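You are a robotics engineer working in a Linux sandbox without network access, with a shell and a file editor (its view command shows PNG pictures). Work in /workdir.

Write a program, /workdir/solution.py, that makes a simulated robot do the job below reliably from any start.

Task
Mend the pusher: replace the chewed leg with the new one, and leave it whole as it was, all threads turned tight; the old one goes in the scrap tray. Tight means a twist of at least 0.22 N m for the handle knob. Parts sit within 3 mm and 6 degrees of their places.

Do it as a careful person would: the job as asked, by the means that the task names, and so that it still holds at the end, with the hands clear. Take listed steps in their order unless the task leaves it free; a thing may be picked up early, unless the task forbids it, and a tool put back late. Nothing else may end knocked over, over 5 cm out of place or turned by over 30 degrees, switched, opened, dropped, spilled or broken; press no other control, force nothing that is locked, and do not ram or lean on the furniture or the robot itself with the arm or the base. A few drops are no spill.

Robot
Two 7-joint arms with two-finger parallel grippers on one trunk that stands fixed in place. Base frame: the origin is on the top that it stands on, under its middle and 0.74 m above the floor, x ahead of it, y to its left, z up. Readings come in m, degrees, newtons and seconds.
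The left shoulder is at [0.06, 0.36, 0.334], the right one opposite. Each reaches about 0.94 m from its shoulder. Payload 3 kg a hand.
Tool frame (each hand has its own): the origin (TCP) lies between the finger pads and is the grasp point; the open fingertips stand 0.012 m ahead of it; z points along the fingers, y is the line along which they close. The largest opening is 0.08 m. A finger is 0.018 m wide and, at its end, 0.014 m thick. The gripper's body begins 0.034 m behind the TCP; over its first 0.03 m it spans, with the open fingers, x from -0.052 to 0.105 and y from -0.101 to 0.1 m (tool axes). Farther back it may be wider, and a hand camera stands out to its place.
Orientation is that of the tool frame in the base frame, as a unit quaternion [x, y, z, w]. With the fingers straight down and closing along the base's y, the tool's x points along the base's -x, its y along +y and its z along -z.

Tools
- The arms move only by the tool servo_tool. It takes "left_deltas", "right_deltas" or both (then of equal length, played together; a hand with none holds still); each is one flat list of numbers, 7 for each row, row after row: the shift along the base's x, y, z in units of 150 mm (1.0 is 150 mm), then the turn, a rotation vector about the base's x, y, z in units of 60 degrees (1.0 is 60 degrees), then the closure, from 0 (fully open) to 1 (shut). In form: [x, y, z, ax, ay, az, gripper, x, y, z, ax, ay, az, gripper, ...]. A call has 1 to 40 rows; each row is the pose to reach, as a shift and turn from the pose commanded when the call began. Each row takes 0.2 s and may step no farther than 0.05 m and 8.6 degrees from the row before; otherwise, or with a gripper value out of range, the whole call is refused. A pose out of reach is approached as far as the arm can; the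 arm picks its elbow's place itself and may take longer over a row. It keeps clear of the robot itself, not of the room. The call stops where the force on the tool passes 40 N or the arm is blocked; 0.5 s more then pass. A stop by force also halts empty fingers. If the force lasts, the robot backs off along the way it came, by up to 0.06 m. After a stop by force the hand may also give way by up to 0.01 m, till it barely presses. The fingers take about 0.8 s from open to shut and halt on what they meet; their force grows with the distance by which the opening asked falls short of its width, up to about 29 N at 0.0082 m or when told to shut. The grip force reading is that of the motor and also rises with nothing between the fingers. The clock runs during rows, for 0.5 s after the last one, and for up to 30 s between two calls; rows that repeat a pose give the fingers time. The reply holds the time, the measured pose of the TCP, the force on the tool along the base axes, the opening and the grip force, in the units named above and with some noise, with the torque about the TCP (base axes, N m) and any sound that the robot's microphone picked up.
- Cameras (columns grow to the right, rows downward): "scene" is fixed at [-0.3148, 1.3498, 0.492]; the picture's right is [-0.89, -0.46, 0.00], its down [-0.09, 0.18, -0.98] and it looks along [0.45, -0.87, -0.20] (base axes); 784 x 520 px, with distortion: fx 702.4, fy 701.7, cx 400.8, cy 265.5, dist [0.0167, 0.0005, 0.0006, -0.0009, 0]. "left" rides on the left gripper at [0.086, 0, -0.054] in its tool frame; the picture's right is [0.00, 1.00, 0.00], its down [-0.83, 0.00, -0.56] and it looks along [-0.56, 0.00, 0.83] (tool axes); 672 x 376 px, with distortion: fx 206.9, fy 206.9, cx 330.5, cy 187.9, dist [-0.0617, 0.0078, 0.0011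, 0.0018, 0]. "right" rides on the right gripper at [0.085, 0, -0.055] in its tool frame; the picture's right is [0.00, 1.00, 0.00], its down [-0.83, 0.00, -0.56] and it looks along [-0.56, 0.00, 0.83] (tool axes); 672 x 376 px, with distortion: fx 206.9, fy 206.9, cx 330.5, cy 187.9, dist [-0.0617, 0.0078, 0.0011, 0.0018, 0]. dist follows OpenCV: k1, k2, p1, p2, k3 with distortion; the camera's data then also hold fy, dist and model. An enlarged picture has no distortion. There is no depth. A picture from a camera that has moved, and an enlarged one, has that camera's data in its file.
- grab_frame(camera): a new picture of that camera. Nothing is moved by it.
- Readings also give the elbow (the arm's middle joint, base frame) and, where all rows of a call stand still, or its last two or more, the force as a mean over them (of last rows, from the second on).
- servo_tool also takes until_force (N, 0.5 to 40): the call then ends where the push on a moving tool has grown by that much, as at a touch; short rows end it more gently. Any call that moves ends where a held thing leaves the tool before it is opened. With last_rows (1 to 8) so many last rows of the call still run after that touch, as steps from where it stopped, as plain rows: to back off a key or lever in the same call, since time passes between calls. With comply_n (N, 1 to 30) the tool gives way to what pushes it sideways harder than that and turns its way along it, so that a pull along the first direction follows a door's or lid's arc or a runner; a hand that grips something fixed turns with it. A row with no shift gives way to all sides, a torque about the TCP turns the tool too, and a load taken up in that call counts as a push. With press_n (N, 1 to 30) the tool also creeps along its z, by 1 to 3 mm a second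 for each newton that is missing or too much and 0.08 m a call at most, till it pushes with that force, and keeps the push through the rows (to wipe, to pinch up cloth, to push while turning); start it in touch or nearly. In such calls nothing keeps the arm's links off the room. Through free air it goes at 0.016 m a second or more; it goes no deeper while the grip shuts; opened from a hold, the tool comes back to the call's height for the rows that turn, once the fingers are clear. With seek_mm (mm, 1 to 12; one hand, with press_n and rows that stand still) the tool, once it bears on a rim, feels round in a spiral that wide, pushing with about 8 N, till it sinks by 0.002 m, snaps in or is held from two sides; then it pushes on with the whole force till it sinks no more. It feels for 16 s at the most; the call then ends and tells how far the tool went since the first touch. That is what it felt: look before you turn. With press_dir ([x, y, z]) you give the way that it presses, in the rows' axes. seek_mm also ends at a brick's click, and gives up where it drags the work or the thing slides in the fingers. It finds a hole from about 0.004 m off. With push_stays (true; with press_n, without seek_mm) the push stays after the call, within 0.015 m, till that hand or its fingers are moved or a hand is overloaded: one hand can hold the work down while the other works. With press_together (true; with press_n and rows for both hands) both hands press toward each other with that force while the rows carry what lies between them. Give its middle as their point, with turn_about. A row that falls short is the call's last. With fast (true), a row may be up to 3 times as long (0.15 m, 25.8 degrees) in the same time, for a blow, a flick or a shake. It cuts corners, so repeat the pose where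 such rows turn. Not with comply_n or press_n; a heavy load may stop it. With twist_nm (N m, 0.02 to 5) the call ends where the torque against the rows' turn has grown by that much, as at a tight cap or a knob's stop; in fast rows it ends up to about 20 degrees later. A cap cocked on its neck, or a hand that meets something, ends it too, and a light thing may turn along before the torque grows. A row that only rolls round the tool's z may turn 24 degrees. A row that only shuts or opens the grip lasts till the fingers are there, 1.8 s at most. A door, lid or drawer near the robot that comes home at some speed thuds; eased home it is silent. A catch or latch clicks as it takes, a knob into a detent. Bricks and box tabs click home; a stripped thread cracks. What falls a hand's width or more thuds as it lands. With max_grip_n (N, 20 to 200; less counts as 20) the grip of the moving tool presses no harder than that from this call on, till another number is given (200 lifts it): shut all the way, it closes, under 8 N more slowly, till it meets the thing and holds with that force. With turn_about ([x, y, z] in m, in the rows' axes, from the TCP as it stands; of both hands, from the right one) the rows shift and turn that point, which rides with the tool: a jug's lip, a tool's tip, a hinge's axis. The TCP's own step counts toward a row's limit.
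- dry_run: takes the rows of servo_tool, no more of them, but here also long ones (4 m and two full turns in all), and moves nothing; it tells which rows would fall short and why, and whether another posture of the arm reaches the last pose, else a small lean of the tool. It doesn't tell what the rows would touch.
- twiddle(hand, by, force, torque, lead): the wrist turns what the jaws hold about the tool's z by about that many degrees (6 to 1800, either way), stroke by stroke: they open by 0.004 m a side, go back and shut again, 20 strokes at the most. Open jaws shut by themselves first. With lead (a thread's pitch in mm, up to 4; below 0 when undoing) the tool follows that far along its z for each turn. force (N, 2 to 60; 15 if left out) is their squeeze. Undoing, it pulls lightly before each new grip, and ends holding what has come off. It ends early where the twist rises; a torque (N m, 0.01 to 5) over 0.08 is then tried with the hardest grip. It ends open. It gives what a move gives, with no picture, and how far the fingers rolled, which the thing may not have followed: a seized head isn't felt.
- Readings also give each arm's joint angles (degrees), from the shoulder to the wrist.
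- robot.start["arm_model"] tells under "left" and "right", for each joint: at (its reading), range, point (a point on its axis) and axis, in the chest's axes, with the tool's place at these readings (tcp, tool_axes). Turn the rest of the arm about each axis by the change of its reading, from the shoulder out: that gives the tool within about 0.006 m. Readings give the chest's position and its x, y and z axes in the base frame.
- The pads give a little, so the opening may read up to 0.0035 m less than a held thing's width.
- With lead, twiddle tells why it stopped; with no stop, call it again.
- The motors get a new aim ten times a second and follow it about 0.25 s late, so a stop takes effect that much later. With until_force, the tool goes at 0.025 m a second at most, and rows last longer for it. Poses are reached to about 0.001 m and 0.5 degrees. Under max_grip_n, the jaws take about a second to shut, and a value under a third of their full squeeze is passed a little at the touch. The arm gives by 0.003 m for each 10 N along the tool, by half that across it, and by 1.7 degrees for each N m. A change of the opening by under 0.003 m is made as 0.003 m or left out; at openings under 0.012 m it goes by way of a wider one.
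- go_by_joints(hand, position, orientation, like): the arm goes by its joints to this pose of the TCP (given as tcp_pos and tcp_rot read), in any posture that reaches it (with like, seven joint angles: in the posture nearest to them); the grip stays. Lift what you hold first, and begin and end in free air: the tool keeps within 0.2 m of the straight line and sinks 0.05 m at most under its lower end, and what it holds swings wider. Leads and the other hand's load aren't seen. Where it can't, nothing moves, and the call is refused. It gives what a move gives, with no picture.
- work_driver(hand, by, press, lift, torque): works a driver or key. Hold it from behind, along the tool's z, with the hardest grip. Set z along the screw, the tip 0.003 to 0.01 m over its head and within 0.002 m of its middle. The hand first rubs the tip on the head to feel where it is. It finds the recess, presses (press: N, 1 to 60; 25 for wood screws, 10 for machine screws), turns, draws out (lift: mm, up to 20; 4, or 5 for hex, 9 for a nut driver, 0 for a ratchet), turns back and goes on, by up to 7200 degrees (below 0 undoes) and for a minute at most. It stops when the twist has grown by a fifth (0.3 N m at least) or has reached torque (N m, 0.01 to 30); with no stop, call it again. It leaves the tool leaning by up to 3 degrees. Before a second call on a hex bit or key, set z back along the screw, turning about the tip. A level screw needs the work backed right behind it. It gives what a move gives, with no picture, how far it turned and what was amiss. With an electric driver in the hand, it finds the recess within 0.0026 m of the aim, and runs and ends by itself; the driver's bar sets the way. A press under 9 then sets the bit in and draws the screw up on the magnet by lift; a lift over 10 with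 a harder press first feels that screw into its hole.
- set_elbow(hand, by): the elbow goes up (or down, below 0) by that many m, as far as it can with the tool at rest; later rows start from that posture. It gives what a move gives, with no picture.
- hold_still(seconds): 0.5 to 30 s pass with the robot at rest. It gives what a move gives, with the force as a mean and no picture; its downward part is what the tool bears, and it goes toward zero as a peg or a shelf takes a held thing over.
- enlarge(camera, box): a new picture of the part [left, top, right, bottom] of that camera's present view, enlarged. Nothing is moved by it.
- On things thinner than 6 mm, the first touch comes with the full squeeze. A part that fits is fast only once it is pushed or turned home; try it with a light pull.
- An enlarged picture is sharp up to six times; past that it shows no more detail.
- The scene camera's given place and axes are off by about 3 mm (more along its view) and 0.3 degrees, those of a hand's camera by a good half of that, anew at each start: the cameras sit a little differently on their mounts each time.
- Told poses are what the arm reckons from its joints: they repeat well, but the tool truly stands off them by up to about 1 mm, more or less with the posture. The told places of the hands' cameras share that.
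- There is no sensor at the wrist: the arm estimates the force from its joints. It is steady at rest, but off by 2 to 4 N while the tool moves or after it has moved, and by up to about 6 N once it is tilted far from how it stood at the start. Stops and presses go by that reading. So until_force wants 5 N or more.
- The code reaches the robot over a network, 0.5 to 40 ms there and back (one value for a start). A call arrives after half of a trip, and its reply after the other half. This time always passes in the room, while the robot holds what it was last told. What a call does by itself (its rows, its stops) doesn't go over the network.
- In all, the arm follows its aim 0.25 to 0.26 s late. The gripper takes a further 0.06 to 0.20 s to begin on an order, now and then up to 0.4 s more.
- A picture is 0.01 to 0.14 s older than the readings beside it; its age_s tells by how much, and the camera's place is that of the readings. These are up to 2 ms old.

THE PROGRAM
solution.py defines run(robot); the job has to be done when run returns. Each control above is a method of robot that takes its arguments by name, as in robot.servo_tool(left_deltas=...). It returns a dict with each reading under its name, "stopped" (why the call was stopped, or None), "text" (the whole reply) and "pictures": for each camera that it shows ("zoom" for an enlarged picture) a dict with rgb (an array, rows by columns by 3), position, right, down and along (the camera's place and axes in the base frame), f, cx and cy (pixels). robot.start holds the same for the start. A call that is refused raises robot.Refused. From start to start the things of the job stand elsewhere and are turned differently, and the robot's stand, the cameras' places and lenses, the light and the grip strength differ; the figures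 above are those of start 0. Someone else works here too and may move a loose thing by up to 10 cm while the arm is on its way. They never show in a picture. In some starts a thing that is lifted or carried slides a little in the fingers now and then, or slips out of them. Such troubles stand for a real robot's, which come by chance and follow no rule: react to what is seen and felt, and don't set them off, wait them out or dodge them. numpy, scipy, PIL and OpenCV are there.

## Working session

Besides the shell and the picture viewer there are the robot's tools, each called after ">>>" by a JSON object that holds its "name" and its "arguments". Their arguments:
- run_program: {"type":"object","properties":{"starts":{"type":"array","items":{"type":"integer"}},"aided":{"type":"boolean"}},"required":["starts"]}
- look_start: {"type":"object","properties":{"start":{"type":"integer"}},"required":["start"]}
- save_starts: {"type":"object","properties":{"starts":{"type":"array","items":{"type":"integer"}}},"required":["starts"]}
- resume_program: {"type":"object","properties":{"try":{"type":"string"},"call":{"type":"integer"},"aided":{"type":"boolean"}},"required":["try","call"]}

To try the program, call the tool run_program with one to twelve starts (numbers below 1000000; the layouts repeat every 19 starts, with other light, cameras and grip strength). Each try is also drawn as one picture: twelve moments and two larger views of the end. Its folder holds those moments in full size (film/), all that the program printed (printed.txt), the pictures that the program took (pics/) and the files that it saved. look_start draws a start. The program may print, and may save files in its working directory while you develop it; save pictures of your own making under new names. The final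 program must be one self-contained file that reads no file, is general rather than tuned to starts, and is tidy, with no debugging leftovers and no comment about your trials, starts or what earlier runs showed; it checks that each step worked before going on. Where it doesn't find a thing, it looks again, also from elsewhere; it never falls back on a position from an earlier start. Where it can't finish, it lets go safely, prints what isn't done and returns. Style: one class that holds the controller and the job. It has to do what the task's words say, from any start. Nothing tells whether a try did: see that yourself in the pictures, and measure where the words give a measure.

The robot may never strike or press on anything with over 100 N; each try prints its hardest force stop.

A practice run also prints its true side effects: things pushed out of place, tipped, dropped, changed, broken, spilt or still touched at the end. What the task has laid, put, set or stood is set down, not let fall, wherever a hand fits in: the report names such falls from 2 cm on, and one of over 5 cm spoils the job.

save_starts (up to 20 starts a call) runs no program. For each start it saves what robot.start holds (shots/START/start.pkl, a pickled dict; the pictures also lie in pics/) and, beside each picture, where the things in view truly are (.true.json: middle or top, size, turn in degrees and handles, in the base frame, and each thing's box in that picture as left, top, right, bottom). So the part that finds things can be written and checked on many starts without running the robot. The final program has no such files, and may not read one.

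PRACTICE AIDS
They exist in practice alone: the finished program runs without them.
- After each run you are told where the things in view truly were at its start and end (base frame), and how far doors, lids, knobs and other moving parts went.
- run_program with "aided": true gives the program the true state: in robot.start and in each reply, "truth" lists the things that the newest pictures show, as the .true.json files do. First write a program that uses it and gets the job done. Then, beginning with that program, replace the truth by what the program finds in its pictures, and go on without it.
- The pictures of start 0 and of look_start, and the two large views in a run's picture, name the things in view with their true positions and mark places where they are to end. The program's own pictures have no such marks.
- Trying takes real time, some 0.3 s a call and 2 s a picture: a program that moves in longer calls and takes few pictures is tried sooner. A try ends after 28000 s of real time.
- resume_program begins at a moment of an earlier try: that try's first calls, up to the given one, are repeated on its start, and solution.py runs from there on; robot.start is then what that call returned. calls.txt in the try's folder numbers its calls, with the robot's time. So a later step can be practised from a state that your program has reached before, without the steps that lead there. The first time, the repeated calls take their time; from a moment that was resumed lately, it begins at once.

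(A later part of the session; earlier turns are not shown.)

```bash
cd /workdir && sed -n 420,900p src/c_job.py
```

```text
            self.travel(self.with_wrist(self.hand, x, y, 0.4, -45))
            self.parked.add(self.hand)

    def rise(self, height):
        aim = self.aim[self.hand]
        if aim[2, 3] < height:
            self.move(raised(aim, height - aim[2, 3]))

    def untwist(self):
        """With the tool at rest in free air, bring a strayed elbow or wrist back into line."""
        hand, aim, joints = self.hand, self.aim[self.hand], self.reading("joint angles")
        if abs(joints[2]) > 25 or abs(joints[4]) > 100:
            like = [-SIDE[hand] * wrap(self.bearing(hand, aim[:2, 3]) + 180),
                    joints[1] * np.cos(np.radians(joints[2])), 0, joints[3], 0,
                    joints[5] * np.cos(np.radians(joints[4])), self.wrist(hand, aim)]
            with suppress(self.robot.Refused):
                self.state = self.robot.go_by_joints(
                    hand=hand, position=aim[:3, 3].tolist(), like=[float(angle) for angle in like],
                    orientation=Rotation.from_matrix(aim[:3, :3]).as_quat().tolist())
                self.aim[hand] = self.tool(hand)

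    # ---- Looking

    def look(self):
        picture = self.robot.grab_frame(camera=self.hand)["pictures"][self.hand]
        return make_view(picture, self.tool(self.hand), self.reading("finger_gap"),
                         self.mount[self.hand])

    def best_fit(self, views, name, guesses, slack, reaches):
        """Fit a thing from each guess; gives the best pose and how well it is borne out."""
        scene, others = self.model(name), self.scene(self.group(name))
        return max((fit(views, scene, others, guess, slack, reaches)[:2] for guess in guesses),
                   key=lambda result: result[1])

    def variants(self, name, pose):
        """The turns of a pose that only a close fit can tell apart."""
        if name in KNOBS:
            return [pose @ frame(yaw=yaw) for yaw in (0, 24, -24)]
        return [pose, pose @ frame(yaw=180)] if name in LEGS else [pose]

    def places(self, views, name, rest, radius, count):
        """Where a thing that rests on the table like this may be, this far round where it was."""
        last = self.pose(name)
        others = self.scene(self.group(name))
        low, high = (np.clip(last[:2, 3].clip(*WORKPLACE) + side, *WORKPLACE) for side in (-radius, radius))
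        yaws = heading(last) + (np.arange(-36, 36, 18) if name in KNOBS else np.arange(-90, 90, 5))
        return search([masked(view, others, 1) for view in views],
                      [(shape, rest @ seat) for shape, seat in self.model(name)], low, high, yaws, count)

    def seek(self, views, name, radius):
        """Search the views for a thing that stands on the table."""
        guesses = [guess for place in self.places(views, name, frame(), radius, 3)
                   for guess in self.variants(name, place)]
        pose, support = self.best_fit(views, name, guesses, STANDING, (9, 5, 3, 2))
        if support > LIKELY:
            self.put(name, None, pose)
        return support > LIKELY

    def refit(self, name, views):
        """Follow a standing thing that may have shifted a little; False if it is not seen there."""
        last = upright(self.pose(name))
        pose, support = self.best_fit(views, name, self.variants(name, last), STANDING, (8, 4, 2, 2))
        seen = support > np.interp(self.shift(name, last, pose), (0.004, 0.012), (LIKELY, SURE))
        if seen:
            self.put(name, None, pose)
        return seen

    def find(self, name, view, leeway=0.015):
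        """Bring a standing thing's pose up to date; it is a setback if the thing has moved far."""
        last = upright(self.pose(name))
        if not self.refit(name, [view]) and not self.seek([view], name, 0.12):
            self.lost.add(name)
            raise RuntimeError(f"the {name} is out of sight")
        if self.shift(name, last, self.pose(name)) > leeway:
            raise RuntimeError(f"the {name} is not where it was")

    def shift(self, name, before, after):
        """How far a thing's farthest moved point has gone between two standing poses."""
        step = offset(before, after)
        return np.linalg.norm(step[:2]) + (0 if name in KNOBS else 0.1 * abs(step[5]))

    def locate(self, views, name, radius):
        """Search the views for a part that may lie anyhow, this far round where it was."""
        last, others, shape = self.pose(name), self.scene([name]), SHAPES[name]
        spots = spots_on(shape)
        middle = spots[:, 2].max() / 2
        ground = widened(self.heights([name], robot=False), 0.005)
        room = np.float32(self.bare & ~self.robot_cells(0))
        ceiling = room * (widened(ground, 0.03) + (0.04 if name in KNOBS else 0.09))
        ceiling *= np.linalg.norm(GRID[..., :2] - last[:2, 3], axis=-1) < radius
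        seat = self.pose("sole") @ SEATS[name] @ frame(z=0.008 * (name in KNOBS))

        def merit(pose, support):
            """A fit's support, less for floating, sinking in or lying among other things."""
            if self.seated(name, pose):
                return support + 0.1
            points = carry(pose, spots)
            hover = -heights_under(ground, pose[None], spots).max()
            overlap = sum(within(other, carry(np.linalg.inv(at), points), -0.003).mean()
                          for other, at in others)
            among = (heights_under(room, upright(pose)[None], spots * (1, 0, 0)) == 0).mean()
            return support - 50 * max(hover - 0.002, -0.002 - points[:, 2].min(), 0) - overlap - among

        fits = [self.best_fit(views, name, self.variants(name, guess)[:3 if name in KNOBS else 1],
                              FALLEN, (7, 4, 3, 2))
                for guess in [seat] + search_fallen(views, shape, others, ceiling)]
        for rest in [grounded(shape, rolled(roll) @ frame(z=-middle)) for roll in RESTS.get(name, ())]:
            for place in self.places(views, name, rest, radius, 2):
                for guess in self.variants(name, place):
                    pose, support, _ = fit(views, [(shape, rest)], others, guess, STANDING, (9, 5, 3, 2))
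                    fits.append((pose @ rest, support + 0.1))
        pose, support = max(fits, key=lambda result: merit(*result))
        if merit(pose, support) < 0.45:
            return False
        self.put(name, None, max(lookalikes(name, pose), key=lambda alike: np.vdot(alike, last)))
        return True

    def seated(self, name, pose):
        """Whether a part at this pose sits on its seat; a knob may be anywhere on its thread."""
        seat = self.pose("sole") @ SEATS[name]
        step = min((offset(seat, alike) for alike in lookalikes(name, pose)), key=np.linalg.norm)
        if name in KNOBS:
            askew = tilt(pose) > 12 or not -0.003 < step[2] < 0.012
        else:
            askew = np.linalg.norm(step[3:]) > 0.06 or abs(step[2]) > 0.003
        return not askew and np.linalg.norm(step[:2]) < 0.004

    def take_stock(self, views):
        """Follow the standing things near these views, in case they have been pushed."""
        middle = np.mean([view.camera[:2, 3] for view in views], axis=0)
        for name in [name for name in SHAPES if self.holder[name] is None and name not in self.lost]:
            if np.linalg.norm(self.pose(name)[:2, 3] - middle) < 0.27 and not self.refit(name, views):
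                self.seek(views, name, 0.07)

    def hunt(self, name):
        """Look for a lost thing from near where it was, or failing that over the whole workplace."""
        look_for = self.seek if name in ("sole", "tray") else self.locate
        for _ in range(3):
            spot = upright(self.pose(name))
            self.use(min(HANDS, key=lambda hand: self.reluctance(hand) + self.strain(
                hand, self.with_wrist(hand, *spot[:3, 3], -45)[None])[0]))
            views = self.views_round(spot)
            self.take_stock(views)
            if not look_for(views, name, 0.2):
                if not look_for(self.overview(), name, 1.0):
                    break
            elif np.linalg.norm((self.pose(name) - spot)[:2, 3]) < 0.1:
                return
        raise RuntimeError(f"the {name} is nowhere to be seen")

    def peek(self, name, goal):
        """Look past the load at the thing that it is to go into, from beside its goal."""
        load = self.held()
        above = raised(goal, 0.1 - goal[2, 3]) @ np.linalg.inv(self.taken)
        poses = np.array([above @ frame(0.035, y) for y in (0.06, -0.06)])
        heights = self.heights()
        cost = (self.effort(self.hand, poses, heights)
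                + crowding(heights, poses @ self.taken, self.footprint(load)))
        self.travel(poses[cost.argmin()])
        view = self.look()
        self.see_in_hand(load, view)
        self.find(name, view)

    def views_round(self, pose):
        """Three near views from all sides, taken above the nearest spot that the arm has room at."""
        spots = GRID[::2, ::2, :2].reshape(-1, 2)
        cost = (20 * np.linalg.norm(spots - pose[:2, 3], axis=1) + 99 * (spots[:, 0] > 0.42)
                + self.strain(self.hand, self.with_wrist(self.hand, *spots.T, 0, -45)))
        views = []
        for wrist in (-165, -45, 70):
            self.travel(self.with_wrist(self.hand, *spots[cost.argmin()], 0.21, wrist))
            views.append(self.look())
        return views

    def overview(self):
        """High views of the whole workplace by the working hand."""
        views = []
        self.rise(0.25)
        for y, yaw in ((0.19, 90), (0.19, 0), (-0.17, 0), (-0.17, -90)):
            self.travel(frame(0.38, SIDE[self.hand] * y, 0.36, SIDE[self.hand] * yaw) @ DOWN)
            views.append(self.look())
        return views

    def survey(self):
        """Find the pusher, the tray and the new leg, and map what else is on the table."""
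        self.holder.clear()
        for self.hand in HANDS:
            self.rise(0.38)
        outer, inner = sorted(HANDS, key=lambda hand: -SIDE[hand] * self.aim[hand][1, 3])
        self.hand = inner
        self.move(frame(0.45, SIDE[inner] * 0.15, 0.38, heading(self.aim[inner])) @ DOWN)
        self.use(inner)
        views = self.overview()
        for name in ("sole", "tray", "new leg"):
            self.put(name, None, frame(0.3))
            if name == "sole":
                for part in SEATS.keys() - {"sole", "new leg"}:
                    self.holder[part], self.local[part] = "sole", SEATS[part]
            if not self.seek(views, name, 1.0):
                self.use(outer if self.hand == inner else inner)
                views = self.overview()
                if not self.seek(views, name, 1.0):
                    raise RuntimeError(f"the {name} is nowhere to be seen")
        self.map_table(views)

    def map_table(self, views):
        """Mark the bare table; take small things on it as low, large ones as rising slopes."""
        views = [masked(view, self.scene(), 3) for view in views]
        match, seen = evidence(views, GRID, TABLE)
        apart = CELL * ndimage.distance_transform_edt(top_view(self.scene(), MAP_X, MAP_Y)[0] == 0)
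        wide = (match * seen > 0.5).any(axis=0) | ((apart < 0.09) & ~seen.any(axis=0))
        patches, _ = ndimage.label(ndimage.binary_opening(ndimage.binary_closing(wide), iterations=2))
        wide = patches == np.bincount(patches[patches > 0]).argmax()
        row = np.arange(len(MAP_X))[:, None]
        last_bare = np.maximum.accumulate(np.where(wide, row, -1), axis=0)
        slope = np.minimum(0.012 + 1.5 * CELL * (row - last_bare), 0.28)
        # Past the table's side edges it ends early, and nothing tall stands there.
        short = ndimage.binary_dilation(last_bare[-1] < 0.75 * np.median(last_bare[-1]), iterations=3)
        outside = np.minimum.accumulate(short) | np.minimum.accumulate(short[::-1])[::-1]
        small = ndimage.binary_opening(unlike_table(views, GRID + (0, 0, 0.016)), np.ones((2, 2)))
        self.bare = ndimage.binary_opening(wide & ~outside & ~(small & (apart > 0.04)), iterations=2)
        self.clutter = np.float32(np.where(wide | outside, 0.025, slope)
                                  * (~self.bare & (last_bare >= 0) & ~self.robot_cells(0.05)))

    def calibrate(self, hand):
        """Find a hand camera's true seat from three views of the pusher round one spot."""
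        self.use(hand)
        views = self.views_round(self.pose("sole"))
        self.find("sole", views[0])
        pose, support, mount = fit(views, self.model("sole"), self.scene(self.group("sole")),
                                   upright(self.pose("sole")), STANDING, (6, 3, 2, 2), MOUNT)
        if support < SURE:
            raise RuntimeError("the views of the pusher do not agree")
        self.mount[self.hand] = self.mount[self.hand] @ mount
        scars = [self.scars(views, pose @ SEATS[leg]) for leg in ("old leg", "good leg")]
        self.put("sole", None, pose)
        if scars[1] > scars[0]:
            self.put("sole", None, pose @ frame(yaw=180))
            for knob in KNOBS:
                self.local[knob] = self.local[knob] @ frame(yaw=180)

    def scars(self, views, leg):
        """The share of a leg's top that the saw has marked black."""
        points = carry(leg, np.array([(x, 0.002 * y, 0.043) for x in np.arange(-0.085, 0.085, 0.001)
                                      for y in (-1, 1)]))
        match, seen = evidence(views, points[None], ORANGE)
        for shown, view in zip(seen, views):
            eye = view.camera[:3, 3]
            shown &= cast(self.scene(), eye, points - eye)[0] > 0.97
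        return (seen & (match < 0.3)).sum() / max(seen.sum(), 1)

    def see_in_hand(self, name, view):
        """Fit the held thing, which may have slid or tipped between the pads."""
        tool, slack = self.tool(self.hand), KNOB_IN_HAND if name in KNOBS else IN_HAND
        guesses = self.variants(name, tool @ self.taken)[:3 if name in KNOBS else 1]
        pose, support = self.best_fit([view], name, guesses, slack, (10, 5, 3, 2))
        if support < SURE:
            guesses = [tool @ nudge([x, 0, z, 0, lean, 0]) @ self.taken for x in (-0.012, 0, 0.012)
                       for z in (0, 0.004) for lean in (-0.12, 0, 0.12)]
            pose, support = self.best_fit([view], name, guesses, slack, (20, 10, 5, 3, 2))
        if support < LIKELY:
            self.lost.add(name)
            raise RuntimeError(f"the {name} does not sit well in the hand")
        self.put(name, self.hand, pose)

    def see_tipping(self, name, before, after):
        """By how many degrees the held bar has tipped between the pads from one view to the next."""
        tool, local, top = self.tool(self.hand), self.local[name], SHAPES[name][0].corners[:, 2].max()
        near_end = np.stack(np.meshgrid(np.sign(local[0, 0]) * np.linspace(0.08, 0.122, 80),
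                                        np.linspace(-0.013, 0.013, 50), top), axis=-1)[:, :, 0]

        def tipped(degrees):
            return frame(z=0.005) @ DOWN @ leaning(degrees) @ frame(z=-0.005) @ local

        def patch(view, degrees):
            pixels = project(after, carry(tool @ tipped(degrees), near_end))
            return np.log(sample(view.rgb[..., 0], pixels) + 8).ravel()

        best = max(np.arange(-7, 7, 0.1),
                   key=lambda degrees: np.corrcoef(patch(before, 0), patch(after, degrees))[0, 1])
        self.local[name] = self.taken = tipped(best)
        return abs(best)

    def see_seated(self, name, view):
        """Fit a part where it sits on the sole; gives its step from its proper seat."""
        seat = self.pose("sole") @ SEATS[name]
        guesses = self.variants(name, self.pose(name)) if name in KNOBS else [seat]
        pose, support = self.best_fit([view], name, guesses,
                                      KNOB_SEATED if name in KNOBS else SEATED, (8, 4, 2, 2))
        if support < LIKELY:
            self.lost.add(name)
            raise RuntimeError(f"the {name} is not on the pusher")
        self.put(name, "sole", pose)
        return offset(seat, pose)

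    def check_seated(self, name):
        view = self.look()
        self.find("sole", view, leeway=1.0)
        return self.see_seated(name, view)

    # ---- Choosing

    def free_spots(self, name, rest=np.eye(4)):
        """Places on the bare table for a thing that is to rest like this, with a cost for each."""
        heights = np.maximum(self.heights(self.group(name)), np.float32(0.02) * ~self.bare)
        spots = GRID[::4, ::4][widened(heights, 0.025)[::4, ::4] == 0]
        turns = np.array([0]) if name in KNOBS else np.arange(-180, 180, 15)
        here = self.pose(name)
        poses = frame(spots[:, :1], spots[:, 1:2], 0, heading(here) + turns).reshape(-1, 4, 4)
        cost = crowding(heights, poses, self.footprint(name, rest))
        cost += np.tile(0.003 * abs(turns), len(spots))
        cost += 3 * np.linalg.norm(poses[:, :2, 3] - here[:2, 3], axis=1)
        cost += heights_under(widened(np.float32(~self.bare), 0.08), poses, np.zeros((1, 3)))[:, 0]
        cost += np.interp(np.linalg.norm(poses[:, :2, 3], axis=1), (0.15, 0.21, 0.26), (8, 1, 0))
        elbow_room = 0.175 if name == "handle" else 0.075
        keep_off = [(self.pose(other), elbow_room) for other in {"sole", "tray", "new leg"} - {name}]
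        # A leg that slips at its seat falls beside it, and the hand needs room to take it there.
        for pose, radius in keep_off + [(self.pose("sole") @ frame(y=-0.08), 0.07)]:
            cost += 40 * np.maximum(radius - np.linalg.norm(poses[:, :2, 3] - pose[:2, 3], axis=1), 0)
        return poses, cost

    def choose(self, name, goals, costs, onto=None):
        """The easiest hand, grip and goal for moving a thing, or None if there is no way."""
        # A part that is to be fitted is taken near its middle, a seated leg clear of the studs.
        offsets = GRIPS[name].offsets[:1 if onto == "sole" else 3 if self.holder[name] == "sole" else 4]
        if self.held():
            grips = [(self.hand, np.linalg.inv(self.local[name]), 0)]
            if onto == "sole" and not self.well_held(name):
                return None
        else:
            here = self.heights(self.group(self.root(name)))
            grips = [(hand, grip_on(name, yaw, along), 25 * along + self.reluctance(hand))
                     for hand in HANDS for along in offsets
                     for yaw in range(0, 360, 18 if name in KNOBS else 180)]
            grips = [(hand, grip, cost + self.effort(hand, (self.pose(name) @ grip)[None], here)[0])
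                     for hand, grip, cost in grips]
            grips = sorted(grips, key=lambda option: option[2])[:12]
        there = self.heights(self.group(name) + (self.group(onto) if onto and name not in KNOBS else []))
        keep = np.argsort(costs)[:2500]
        goals, costs, options = goals[keep], costs[keep], []
        for hand, grip, cost in grips:
            total = cost + costs + self.effort(hand, goals @ grip, there)
            options += [(total[i] + 2 * rank, hand, grip, goals[i])
                        for rank, i in enumerate(np.argsort(total)[:4])]
        for cost, hand, grip, goal in sorted(options, key=lambda option: option[0])[:16]:
            if cost < 25:
                self.use(hand)
                if self.reachable(self.errand(name, grip, goal)):
                    return SimpleNamespace(grip=grip, goal=goal, cost=cost)
        return None

    def reluctance(self, hand):
        """The cost of changing hands, and of a hand's setbacks in the present step."""
        return 0.7 * (hand != self.hand) + 3 * max(self.setbacks.count(hand) - 1, 0)

    def well_held(self, name):
        """Whether the load hangs level and near its middle, as it must for a close fit."""
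        local = self.local[name]
        return abs(local[0, 3]) < GRIPS[name].offsets[0] + 0.012 and -local[2, 2] > np.cos(0.035)

    def effort(self, hand, poses, heights):
        return self.strain(hand, poses) + crowding(heights, poses, UNDERSIDE)

    def errand(self, name, grip, goal):
        """The poses that the working hand would pass in bringing a thing to a goal."""
        start, poses = self.aim[self.hand], []
        if not self.held():
            take = self.pose(name) @ grip
            poses, start = self.route(start, raised(take, 0.07)) + [take] * 3, raised(take, 0.05)
        return poses + self.route(start, raised(goal @ grip, 0.04), name, grip) + [goal @ grip]

    # ---- Taking and putting

    def pick(self, name, grip):
        """Look at a thing from just above, take it and lift it clear."""
        style, root = GRIPS[name], self.root(name)
        self.opening[self.hand] = 0.08
        self.travel(raised(self.pose(name) @ grip, 0.07))
        self.untwist()
        view, before = self.look(), self.pose(name)
        self.find(root, view)
        if root != name:
            self.see_seated(name, view)
        if name == "old leg" and root != name and self.scars([view], self.pose(name)) < 0.05:
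            raise RuntimeError("this leg shows no saw marks")
        pose = self.pose(name)
        pose = frame(*pose[:2, 3], max(pose[2, 3], SEATS[name][2, 3] * (root != name)),
                     heading(before if name in KNOBS else pose))
        self.opening[self.hand] = style.opening
        self.close_in(name, pose @ grip, 0.025)
        self.check_gap(name)
        self.take(name, np.linalg.inv(grip) @ frame(yaw=heading(self.pose(name)) - heading(pose)))
        self.move(raised(self.aim[self.hand], style.entry if root != name else 0.012), 0.008)
        self.see_in_hand(name, self.look())
        self.lost.discard(name)

    def close_in(self, name, tool, height):
        """Feel the way down round a thing from this height and shut the fingers on it."""
        self.lost.add(name)
        self.move(raised(tool, height))
        if self.move(tool, 0.005, until_force=9) and (self.tool(self.hand) - tool)[2, 3] > 0.004:
            raise RuntimeError(f"the fingers landed on the {name}")
        self.set_jaws(0)

    def take(self, name, local):
        self.holder[name], self.local[name], self.taken = self.hand, local, local
        self.width = self.reading("finger_gap")

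    def check_gap(self, name):
        if abs(self.reading("finger_gap") - GRIPS[name].width) > 0.004:
            raise RuntimeError(f"the fingers missed the {name}")

    def lower(self, goal, force=7):
        """Go down until the load bears on something; gives how far short of the goal that is."""
        if not self.move(raised(goal, 0.006), 0.004, until_force=force):
            self.move(raised(goal, -0.005), 0.002, until_force=force)
        return self.tool(self.hand)[2, 3] - goal[2, 3]

    def release(self, name, holder, pose):
        self.put(name, holder, pose)
        self.set_jaws(max(GRIPS[name].opening, self.width + 0.013))
        self.move(raised(self.aim[self.hand], 0.07))
        self.opening[self.hand] = 0.08

    def set_down(self, name, goal, onto=None):
        """Stand the held thing on the table, or in the tray."""
        if onto:
            inside = np.linalg.inv(self.pose(onto)) @ goal
            self.peek(onto, goal)
            goal = upright(self.pose(onto)) @ inside
        doubtful = name in self.lost
        self.travel(raised(goal @ np.linalg.inv(self.local[name]), 0.04 if onto or doubtful else 0.015))
        if not (onto or doubtful):
            self.see_in_hand(name, self.look())
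        tool = goal @ np.linalg.inv(self.local[name])
        if abs(self.lower(tool, 12 if doubtful else 7)) > 0.006 and not doubtful:
            self.lost.add(name)
            raise RuntimeError(f"the {name} did not come to stand")
        self.release(name, onto, goal)

    def insert(self, name, goal):
        """Line the held part up with its seat by eye and slide it down into it."""
        style = GRIPS[name]
        seat = np.linalg.inv(self.pose("sole")) @ goal
        for x, y in ((0, 0), (0, 0), (1, 0), (-1, 0), (0, -1), (0, 1), (2, 0), (-2, 0)):
            shift = (x, y - 2.5 * (name in LEGS))
            if name in BARS:
                self.peek("sole", self.pose("sole") @ seat)
            self.travel(raised(self.seat_pose(name, seat, shift), style.entry + 0.004))
            for _ in range(3):
                view = self.look()
                self.see_in_hand(name, view)
                if not self.well_held(name):
                    raise RuntimeError(f"the {name} has shifted in the fingers")
                if name not in BARS:
                    self.find("sole", view)
                goal = self.seat_pose(name, seat, shift)
                step = offset(self.tool(self.hand), raised(goal, style.entry))
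                self.move(raised(goal, style.entry), 0.01)
                if np.linalg.norm(step[:2]) + 0.1 * np.linalg.norm(step[3:]) < 0.003:
                    break
            if name in LEGS:
                # It comes down beside the sole and is laid flat against it before its lugs enter.
                self.move(raised(goal, 0.023), 0.004, until_force=7)
                shift = (x, 1.5)
                goal = self.seat_pose(name, seat, shift)
                self.move(raised(goal, (self.tool(self.hand) - goal)[2, 3] + 0.001), 0.001)
            free = name not in BARS or self.find_studs(name, seat, shift)
            goal = self.seat_pose(name, seat, shift)
            if free and abs(self.lower(raised(goal, 0.008 * (name in KNOBS)))) < 0.003:
                return
            self.move(raised(goal, style.entry), 0.01)
        raise RuntimeError(f"the {name} does not go in")

    def find_studs(self, name, seat, shift):
        """Wiggle the held bar on the tips of the studs. True if both of its ends then sink freely.

        An end that rests on a stud tips the bar, and pushing on would wedge it on the other stud.
        """
        def down_by(depth):
            return raised(self.seat_pose(name, seat, shift), STUD_TOP - seat[2, 3] - depth)
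```

```bash
cd /workdir && sed -n 900,1390p src/c_job.py
```

```text
            return raised(self.seat_pose(name, seat, shift), STUD_TOP - seat[2, 3] - depth)

        views = [self.look()]
        self.move(down_by(0.0035), 0.002)
        self.servo(wiggle(down_by(0.0035)))
        views.append(self.look())
        self.see_tipping(name, *views)
        for depth in (0.0045, 0.0075):
            stopped = self.move(down_by(depth), 0.001, until_force=7)
            views.append(self.look())
            if self.see_tipping(name, *views[-2:]) > 0.7 or stopped:
                return False
        return True

    def seat_pose(self, name, seat, shift):
        """The tool pose that puts the held part on its seat, or so many mm beside it."""
        seat = upright(self.pose("sole")) @ frame(*0.001 * np.array(shift)) @ seat
        if name not in KNOBS:
            return seat @ np.linalg.inv(self.local[name])
        level = frame(yaw=heading(self.aim[self.hand])) @ DOWN
        return frame(*seat[:3, 3] - carry(level, self.local[name][:3, 3])) @ level

    def bring(self, name, aims, onto=None):
        """Take a thing for one of the goals that aims() gives, if need be by way of the table."""
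        for _ in range(3):
            if not self.held():
                plan = self.choose(name, *aims(), onto) or self.choose(name, *self.relay_spots(name))
                if not plan:
                    raise RuntimeError(f"no hand reaches the {name}")
                self.pick(name, plan.grip)
            plan = self.choose(name, *aims(), onto)
            if plan:
                return plan.goal
            self.unload(aims()[0])
        raise RuntimeError(f"there is no way to bring the {name} to its place")

    def relay_spots(self, name, rest=np.eye(4)):
        """Free places that both hands reach."""
        poses, cost = self.free_spots(name, rest)
        for hand in HANDS:
            reach = np.linalg.norm(poses[:, :2, 3] - self.base[hand], axis=1)
            cost += np.interp(reach, (0.28, 0.36, 0.62, 0.75), (3, 0, 0, 3))
        return poses, cost

    def unload(self, ends=None):
        """Put the load down as near upright as may be, where it is easy to take on to one of ends."""
        name, rest = self.held(), np.eye(4)
        if name in self.lost:
            rest = righted(self.local[name])[1] if name in KNOBS else DOWN @ self.local[name]
            rest = grounded(SHAPES[name], np.linalg.inv(upright(rest)) @ rest)
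        goals, costs = self.turned(name, *self.relay_spots(name, rest))
        heights = widened(self.heights(), 0.015)
        if tilt(rest) > 45:
            grips = sorted(fallen_grips(name, rest), key=lambda grip: grip[2])[:4]
            costs += np.min([cost + self.effort(hand, goals @ tool, heights)
                             for tool, _, cost in grips for hand in HANDS], axis=0)
        elif ends is not None:
            grips = [grip_on(name, yaw, GRIPS[name].offsets[0]) for yaw in (0, 180)]
            for hand in HANDS:
                costs += np.min([self.effort(hand, goals @ grip, heights)
                                 + self.strain(hand, ends @ grip).min() for grip in grips], axis=0).clip(0, 8)
        plan = self.choose(name, goals @ rest, costs)
        if not plan:
            raise RuntimeError(f"there is no room for the {name}")
        self.set_down(name, plan.goal)

    def turned(self, name, poses, costs):
        """Goals for a knob in every turn, since any will do; other goals as they are."""
        if name not in KNOBS:
            return poses, costs
        turns = np.arange(-180, 180, 30)[:, None]
        return (frame(*poses[:, :3, 3].T, heading(self.pose(name)) + turns).reshape(-1, 4, 4),
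                (costs + 0.002 * abs(turns)).ravel())

    # ---- Retrieving

    def retrieve(self, name):
        """Find a lost thing again and, unless it is in its place, stand it on a free spot."""
        for turn in range(7):
            self.hunt(name)
            if name in ("sole", "tray") or self.settled(name, 10 if turn else 0.1):
                self.lost.remove(name)
                return
            width = self.take_fallen(name)
            if not width:
                self.drag(name)
                continue
            along, camera = np.linalg.inv(self.taken)[0, [3, 0]]
            if (name not in KNOBS and abs(roll_of(-self.taken[2])) > TOPPLED and along * camera > 0.08
                    and abs(self.width - width) < 0.008):
                self.hand_over(name)
            self.unload()
        raise RuntimeError(f"the {name} can't be stood up")

    def settled(self, name, crowd):
        """Whether a part is on its seat, scrapped, or standing with no more than this crowding."""
        pose = self.pose(name)
        if self.seated(name, pose):
            seat = self.pose("sole") @ SEATS[name]
            if name in KNOBS:
                rise = (pose - seat)[2, 3]
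                if rise < 0.006 or self.unwound[name] <= FREE:
                    self.unwound[name] = np.clip(360 * rise / PITCH - 300, 0, THREAD)
                seat = frame(*seat[:2, 3], pose[2, 3], heading(pose))
            self.put(name, "sole", seat)
        elif name == "old leg" and self.in_tray(name):
            self.put(name, "tray", pose)
        elif (tilt(pose) < (15 if name in KNOBS else 5) and pose[2, 3] < 0.004
              and crowding(self.heights([name]), upright(pose)[None], self.footprint(name))[0] < crowd):
            self.put(name, None, upright(pose))
        else:
            return False
        return True

    def in_tray(self, name):
        points = carry(np.linalg.inv(self.pose("tray")) @ self.pose(name), spots_on(SHAPES[name]))
        return (abs(points) < (0.135, 0.0425, 0.055)).all()

    def takes(self, name, heights):
        """The ways to take a part as it lies: cost, tool pose, width and the hand's underside."""
        for tool, width, cost in fallen_grips(name, self.pose(name)):
            points = hand_points(width + 0.014)
            lift = heights_under(np.minimum(heights, 0.004), tool[None], points).max() + 0.002
            yield cost, raised(tool, max(lift, 0)), width, points

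    def take_fallen(self, name):
        """Pick a part up as it lies; gives its expected width there, or None if there is no room."""
        heights = self.heights([name])
        choice = self.approach([(cost, crowding(heights, tool[None], points)[0], [tool], width)
                                for cost, tool, width, points in self.takes(name, heights)])
        if not choice:
            return None
        (tool,), width = choice
        self.opening[self.hand] = width + 0.014
        self.close_in(name, tool, 0.05)
        self.move(raised(tool, 0.012), 0.004)
        if self.reading("finger_gap") < 0.006:
            raise RuntimeError(f"the fingers missed the {name}")
        self.take(name, np.linalg.inv(tool) @ self.pose(name))
        clear = tool if name in KNOBS else raised(levelled(tool), 0.12 * abs(tool[2, 0]))
        self.move(raised(clear, GRIPS[name].entry + 0.015), 0.008)
        return width

    def approach(self, options):
        """Of (cost, crowding, tool poses, detail), go above the easiest that a hand can pass.

        With each setback the choice is left more to chance, so that a bad one is not repeated.
        """
        ranked = []
        for (cost, crowd, poses, detail), hand in product(options, HANDS):
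            strain = self.strain(hand, np.array(poses)).max()
            if max(crowd, strain) < 10:
                cost += self.chance.uniform(0, 1.5 * len(self.setbacks) - 1)
                ranked.append((cost + crowd + strain + self.reluctance(hand), hand, poses, detail))
        for _, hand, poses, detail in sorted(ranked, key=lambda option: option[0])[:12]:
            self.use(hand)
            hover = raised(poses[0], 0.2 - poses[0][2, 3])
            if self.reachable(self.route(self.aim[hand], hover)[::-2][::-1] + poses):
                self.travel(hover)
                self.untwist()
                return poses, detail
        return None

    def ways_out(self, name, heights):
        """The best few shifts along the table after which a part can be taken, with their costs."""
        pose, angles = self.pose(name), np.radians(np.arange(0, 360, 15))
        steps = np.multiply.outer(np.arange(0.015, 0.151, 0.015), [np.cos(angles), np.sin(angles)])
        ways = frame(steps[:, 0], steps[:, 1]).reshape(-1, 4, 4)
        ground = np.maximum(heights, np.float32(0.02) * ~self.bare)
        hits = (heights_under(ground, ways @ pose, spots_on(SHAPES[name])) > 0.003).mean(axis=1)
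        costs = 20 * np.linalg.norm(ways[:, :2, 3], axis=1)
        costs += 300 * hits.reshape(len(steps), -1).cumsum(axis=0).ravel()
        costs += np.min([cost + crowding(heights, ways @ tool, points) + self.strain(hand, ways @ tool)
                         for cost, tool, _, points in self.takes(name, heights) for hand in HANDS], axis=0)
        return [(costs[i], ways[i]) for i in np.argsort(costs)[:20] if costs[i] < 25]

    def touches(self, name):
        """Poses of the shut fingertips on a part's upper side, and a cost that favours its middle."""
        pose, span = self.pose(name), np.arange(-0.04, 0.041, CELL)
        xs, ys = carry(pose, spots_on(SHAPES[name])).mean(axis=0)[:2, None] + span
        relief = top_view([(SHAPES[name], pose)], xs, ys)[0]
        relief = (relief > 0) * widened(np.float32(relief), 0.01)
        i, j = np.argwhere(relief > 0)[::2].T
        poses = frame(xs[i], ys[j], relief[i, j] + 0.012, np.arange(0, 360, 15)[:, None]) @ DOWN
        return poses.reshape(-1, 4, 4), np.tile(60 * np.hypot(span[i], span[j]), len(poses))

    def drag(self, name):
        """Draw a part out into the open, with the shut fingertips pressed onto it."""
        pose, heights, options = self.pose(name), self.heights([name]), []
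        touches, costs = self.touches(name)
        for cost, way in self.ways_out(name, heights):
            crowds = np.max([crowding(heights, frame(*share * way[:2, 3]) @ touches, hand_points(0))
                             for share in np.linspace(0, 1, 4)], axis=0)
            options += [(cost + costs[i], crowds[i], [touches[i], way @ touches[i]], way)
                        for i in np.argsort(costs + crowds)[:60]]
        choice = self.approach(options)
        if not choice:
            raise RuntimeError(f"no hand reaches the {name}")
        (touch, _), way = choice
        self.opening[self.hand] = 0
        self.move(raised(touch, 0.03))
        if self.move(raised(touch, -0.016), 0.003, until_force=6):
            self.move(way @ self.aim[self.hand], 0.004, press_n=6)
            self.put(name, None, way @ pose)
        self.rise(0.2)

    def hand_over(self, name):
        """Pass a fallen bar to the other hand, which takes it by its top or else by its side."""
        giver, point = self.hand, np.linalg.inv(self.taken)[:3, 3]
        roll, end = roll_of(-self.taken[2]), np.sign(point[0])
        next_roll = 90 * np.sign(roll) * (abs(roll) > 135)
        grip = frame(*point) @ rolled(-roll) @ frame(yaw=90 - 90 * end) @ DOWN
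        place, width = grip_across(name, next_roll, -GRIPS[name].offsets[0] * end)
        other_grip = place @ frame(yaw=90 + 90 * end) @ DOWN
        bar = min((frame(0.41, 0, 0.33, yaw) @ rolled((roll + next_roll) / 2) for yaw in (0, 180)),
                  key=lambda bar: SIDE[giver] * (bar @ grip)[1, 2])
        self.travel(levelled(bar @ grip))
        self.untwist()
        self.move(bar @ grip)
        self.hand = OTHER[giver]
        try:
            self.opening[self.hand] = 0.07
            self.travel(bar @ other_grip @ frame(z=-0.15))
            self.move(bar @ other_grip @ frame(z=-0.04))
            if not self.move(bar @ other_grip, 0.005, until_force=9):
                self.set_jaws(0)
                if abs(self.reading("finger_gap") - width) < 0.005:
                    self.take(name, np.linalg.inv(other_grip))
                    self.hand = giver
        finally:
            self.set_jaws(0.07)
            self.move(self.aim[self.hand] @ frame(z=-0.15))
            self.use(self.holder[name])
        self.move(levelled(self.aim[self.hand]))

    # ---- Knobs

    def knob_plans(self, knob, soles, heights):
        """For each hand and facing: its cost of working on a knob, at each pose of the sole."""
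        outward = soles @ SEATS[knob] @ frame(z=TURNING_HEIGHT, yaw=180 * (knob == KNOBS[0]))
        return {(hand, facing): 0.5 * (facing == 180) + np.max(
            [self.effort(hand, outward @ frame(yaw=facing + yaw) @ DOWN, heights)
             for yaw in np.linspace(-SWING, SWING, 7)], axis=0) for hand in HANDS for facing in (0, 180)}

    def over_knob(self, knob, turn):
        """The tool pose for turning a knob, so many degrees from the camera pointing outward."""
        z = SEATS[knob][2, 3] + TURNING_HEIGHT + PITCH * np.clip(self.unwound[knob], 0, THREAD) / 360
        return frame(*self.axis, z, heading(self.pose("sole")) + 180 * (knob == KNOBS[0]) + turn) @ DOWN

    def stud(self, knob):
        return (self.pose("sole") @ SEATS[knob])[:2, 3]

    def see_knob(self, knob, leeway):
        """Look at a knob on the pusher; where its height belies the count of turns, trust that."""
        seen = 360 * self.check_seated(knob)[2] / PITCH
        if np.linalg.norm(self.stud(knob) - self.axis) > leeway:
            raise RuntimeError("the pusher has shifted")
        if abs(seen - min(self.unwound[knob], THREAD)) > 900:
            self.unwound[knob] = np.clip(seen, 0, THREAD)

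    def reach_knob(self, knob):
        """Bring the open fingers of a hand down round a knob; gives the hand's facing."""
        self.axis = self.stud(knob)
        plans = self.knob_plans(knob, self.pose("sole")[None], self.heights(self.group("sole")))
        for hand, facing in sorted(plans, key=lambda key: plans[key][0] + self.reluctance(key[0])):
            self.use(hand)
            hover = raised(self.over_knob(knob, facing), 0.06)
            swing = [self.over_knob(knob, facing + yaw) for yaw in (0, SWING, 0, -SWING)]
            if self.reachable(self.route(self.aim[hand], hover)[::-3][::-1] + swing):
                break
        else:
            raise RuntimeError(f"no hand reaches the {knob}")
        self.opening[hand] = 0.08
        self.travel(hover)
        self.untwist()
        self.see_knob(knob, 0.015)
        self.axis = self.stud(knob)
        self.opening[hand] = GRIPS[knob].opening
        self.move(raised(self.over_knob(knob, facing), 0.025))
        if self.move(self.over_knob(knob, facing), 0.005, until_force=9):
            raise RuntimeError(f"the fingers landed on the {knob}")
        return facing

    def stroke(self, knob, facing, sense):
        """Take hold of a knob and turn it as far as the hand can. True if it resisted hard."""
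        # A lobe has to point straight at one of the pads, or the grip would squeeze the knob out.
        lobe = heading(self.pose(knob)) + 90 - heading(self.over_knob(knob, facing - SWING * sense))
        skip = max(0, (sense * lobe + 6) % 36 - 6)
        aim, start = self.aim[self.hand], self.over_knob(knob, facing - (SWING - skip) * sense)
        level = frame(*start[:3, 3], heading(aim)) @ DOWN
        rows = self.straight(aim, level) + helix(level, wrap(heading(start) - heading(aim)), 22, 0)
        self.servo(rows + rows[-1:], [GRIPS[knob].opening] * len(rows) + [0])
        self.check_gap(knob)
        if self.unwound[knob] > FREE:  # it only lies on its stud, and a turn would drag the pusher
            return False
        if self.unwound[knob] < (200 if sense < 0 else 100):
            turned, resisted = self.firm_turn(knob, sense)
        else:
            turned, resisted = 2 * SWING - skip, False
            self.servo(helix(start, turned * sense, 22, PITCH))
        self.unwound[knob] += turned * sense
        self.local[knob] = self.local[knob] @ frame(z=PITCH * turned * sense / 360, yaw=turned * sense)
        return resisted

    def let_go(self, knob):
        if not self.opening[self.hand]:
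            self.set_jaws(GRIPS[knob].opening)
        self.see_knob(knob, 0.007)

    def firm_turn(self, knob, sense):
        """Turn the held knob by one lobe while pressing the pusher onto the table to hold it.

        The press slants toward the pusher's middle, so that the far end grips the table too.
        """
        start, inward = self.aim[self.hand], self.pose("sole")[:2, 3] - self.stud(knob)
        press = {"press_n": float(min(18, 0.56 * self.reading("grip_force"))),
                 "press_dir": [*(0.27 * inward / np.linalg.norm(inward)).tolist(), -0.96]}
        self.servo([start] * 6, **press)
        aim, stop = self.aim[self.hand], {"twist_nm": TIGHT} if sense < 0 else {}
        stopped = self.servo(helix(aim, 72 * sense, 4, 0), **press, **stop)
        end = self.tool(self.hand)
        # The press leaves the arm's aim some way below the tool, so this lift may come out short.
        with suppress(RuntimeError):
            self.servo([end, raised(end, 0.008)], [GRIPS[knob].opening] * 2)
        self.aim[self.hand] = self.tool(self.hand)
        if start[2, 3] - end[2, 3] > 0.005:
            raise RuntimeError(f"the {knob} slid between the pads")
        return abs(wrap(heading(end) - heading(aim))), stopped

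    def unscrew(self, knob):
        facing = self.reach_knob(knob)
        for _ in range(36):
            self.stroke(knob, facing, 1)
            if self.unwound[knob] > FREE:
                self.take(knob, np.linalg.inv(frame(z=TURNING_HEIGHT) @ DOWN))
                self.move(raised(self.aim[self.hand], GRIPS[knob].entry), 0.005)
                self.see_in_hand(knob, self.look())
                return
            self.let_go(knob)
        raise RuntimeError(f"the {knob} does not come off")

    def tighten(self, knob):
        """Screw a knob down until it has three times resisted hard and is seen to turn no farther."""
        facing, stalls = self.reach_knob(knob), 0
        for _ in range(40):
            before = heading(self.local[knob])
            stalls = stalls + 1 if self.stroke(knob, facing, -1) else 0
            self.let_go(knob)
            gain = abs((heading(self.local[knob]) - before + 36) % 72 - 36)
            if stalls > 4 or stalls > 2 and gain < 7:
                self.move(raised(self.aim[self.hand], 0.06))
                if self.unwound[knob] > 300:
                    raise RuntimeError(f"the {knob} has jammed above its seat")
                return
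        raise RuntimeError(f"the {knob} does not come tight")

    # ---- The job

    def sites(self):
        """Places for the pusher near its own, with the cost of the knob work at each."""
        here = self.pose("sole")
        steps = np.arange(-0.16, 0.161, 0.02)
        moves = np.array([(x, y, yaw) for x in steps for y in steps for yaw in range(-90, 91, 15)])
        poses = frame(*(here[:2, 3] + moves[:, :2]).T, 0, heading(here) + moves[:, 2])
        heights = self.heights(self.group("sole"))
        work = sum(np.min(list(self.knob_plans(knob, poses, heights).values()), axis=0) for knob in KNOBS)
        room = crowding(np.maximum(heights, np.float32(0.02) * ~self.bare), poses, self.footprint("sole"))
        return poses, work + room + 8 * np.linalg.norm(moves * [1, 1, 0.0015], axis=1)

    def make_room(self):
        """Move the pusher if a knob stands where no hand can work on it with ease."""
        here, heights = self.pose("sole"), self.heights(self.group("sole"))
        if self.home is None:
            self.home = here
        if self.held() or any(min(self.knob_plans(knob, here[None], heights).values())[0] > 4
                              for knob in KNOBS):
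            self.set_down("sole", self.bring("sole", self.sites))

    def put_back(self):
        step = offset(self.home, self.pose("sole"))
        if self.held() or np.linalg.norm(step[:2]) > 0.02 or abs(step[5]) > np.radians(12):
            self.set_down("sole", self.bring("sole", lambda: (self.home[None], np.zeros(1))))

    def take_off(self, name):
        """Take a part off the pusher and stand it on the table."""
        if name in KNOBS and self.holder[name] == "sole":
            self.unscrew(name)
        if self.holder[name]:
            self.set_down(name, self.bring(name, lambda: self.turned(name, *self.free_spots(name))))

    def scrap(self, name):
        def aims():
            steps = np.array([(x, y) for x in (0, -0.012, 0.012) for y in (0, -0.01, 0.01)])
            return (np.array([self.pose("tray") @ frame(x, y, 0.004, yaw) @ frame(y=-0.005)
                              for yaw in (0, 180) for x, y in steps]),
                    np.tile(60 * np.linalg.norm(steps, axis=1), 2))
        if self.holder[name] != "tray":
            self.set_down(name, self.bring(name, aims, "tray"), "tray")
            pose, support = self.best_fit([self.look()], name, [self.pose(name)], STANDING, (8, 4, 2, 2))
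            self.put(name, "tray", pose)
            if support < LIKELY or not self.in_tray(name):
                self.lost.add(name)
                raise RuntimeError(f"the {name} is not seen in the tray")

    def assemble(self, name):
        def aims():
            flips = (0, 180) if name in BARS else (0,)
            poses = np.array([self.pose("sole") @ SEATS[name] @ frame(yaw=yaw) for yaw in flips])
            return self.turned(name, poses, np.array(flips) / 45)
        if name in KNOBS and self.holder[name] == "sole" and self.unwound[name] > FREE:
            self.unscrew(name)
        if self.holder[name] != "sole":
            self.insert(name, self.bring(name, aims, "sole"))
            seat = self.pose("sole") @ SEATS[name]
            if name in KNOBS:
                self.unwound[name] = THREAD
                seat = raised(seat, PITCH * THREAD / 360)
            self.release(name, "sole", seat)
        if name in KNOBS:
            self.tighten(name)
        elif np.linalg.norm(self.check_seated(name)[:3]) > 0.0028:
            self.lost.add(name)
            raise RuntimeError(f"the {name} is not right down in its seat")
        else:
            self.local[name] = SEATS[name]

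    def attempt(self, task, step, *arguments):
        """Do a step; after a setback, set things right and try it afresh."""
        self.setbacks = []
        while len(self.setbacks) < 8:
            try:
                if self.setbacks:
                    self.recover()
                step(*arguments)
                return True
            except (RuntimeError, ValueError, self.robot.Refused) as setback:
                print(f"Trying to {task}: {setback}")
                self.setbacks.append(self.hand)
        return False

    def back_off(self):
        """Get the hand up into free air, and the arm back into its natural posture."""
        with suppress(RuntimeError):
            if not self.held() and not self.opening[self.hand]:
                self.set_jaws(min(self.reading("finger_gap") + 0.016, 0.08))
        with suppress(RuntimeError):
            self.rise(0.2)
        self.untwist()
        with suppress(RuntimeError):
            self.move(levelled(self.aim[self.hand]))

    def recover(self):
        self.back_off()
        if OTHER[self.hand] in self.holder.values():
            self.use(OTHER[self.hand])
        if self.held() and (self.lost or len(self.setbacks) > 1):
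            self.unload()
        for name in [name for name in SHAPES if name in self.lost]:
            self.retrieve(name)

    def withdraw(self):
        """Set down what is still held and take the hands clear."""
        self.back_off()
        if self.held():
            self.lost.add(self.held())
            self.unload()
        self.use(self.hand)
        self.park()

    def mend(self):
        steps = [("find the things", self.survey),
                 *((f"set the {hand} camera true", self.calibrate, hand) for hand in HANDS),
                 ("make room round the pusher", self.make_room),
                 *((f"take the {name} off", self.take_off, name) for name in (*KNOBS, *BARS[::-1])),
                 ("put the old leg in the scrap tray", self.scrap, "old leg"),
                 *((f"fit the {name}", self.assemble, name)
                   for name in ("new leg", *BARS, *KNOBS[::-1])),
                 ("put the pusher back in its place", self.put_back)]
        while steps and self.attempt(*steps[0]):
            steps.pop(0)
        self.lost.clear()
        self.attempt("take the hands clear", self.withdraw)
        print("Not done: " + ", ".join(step[0] for step in steps) if steps else "The pusher is mended.")


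def run(robot):
    PusherMender(robot).mend()
```

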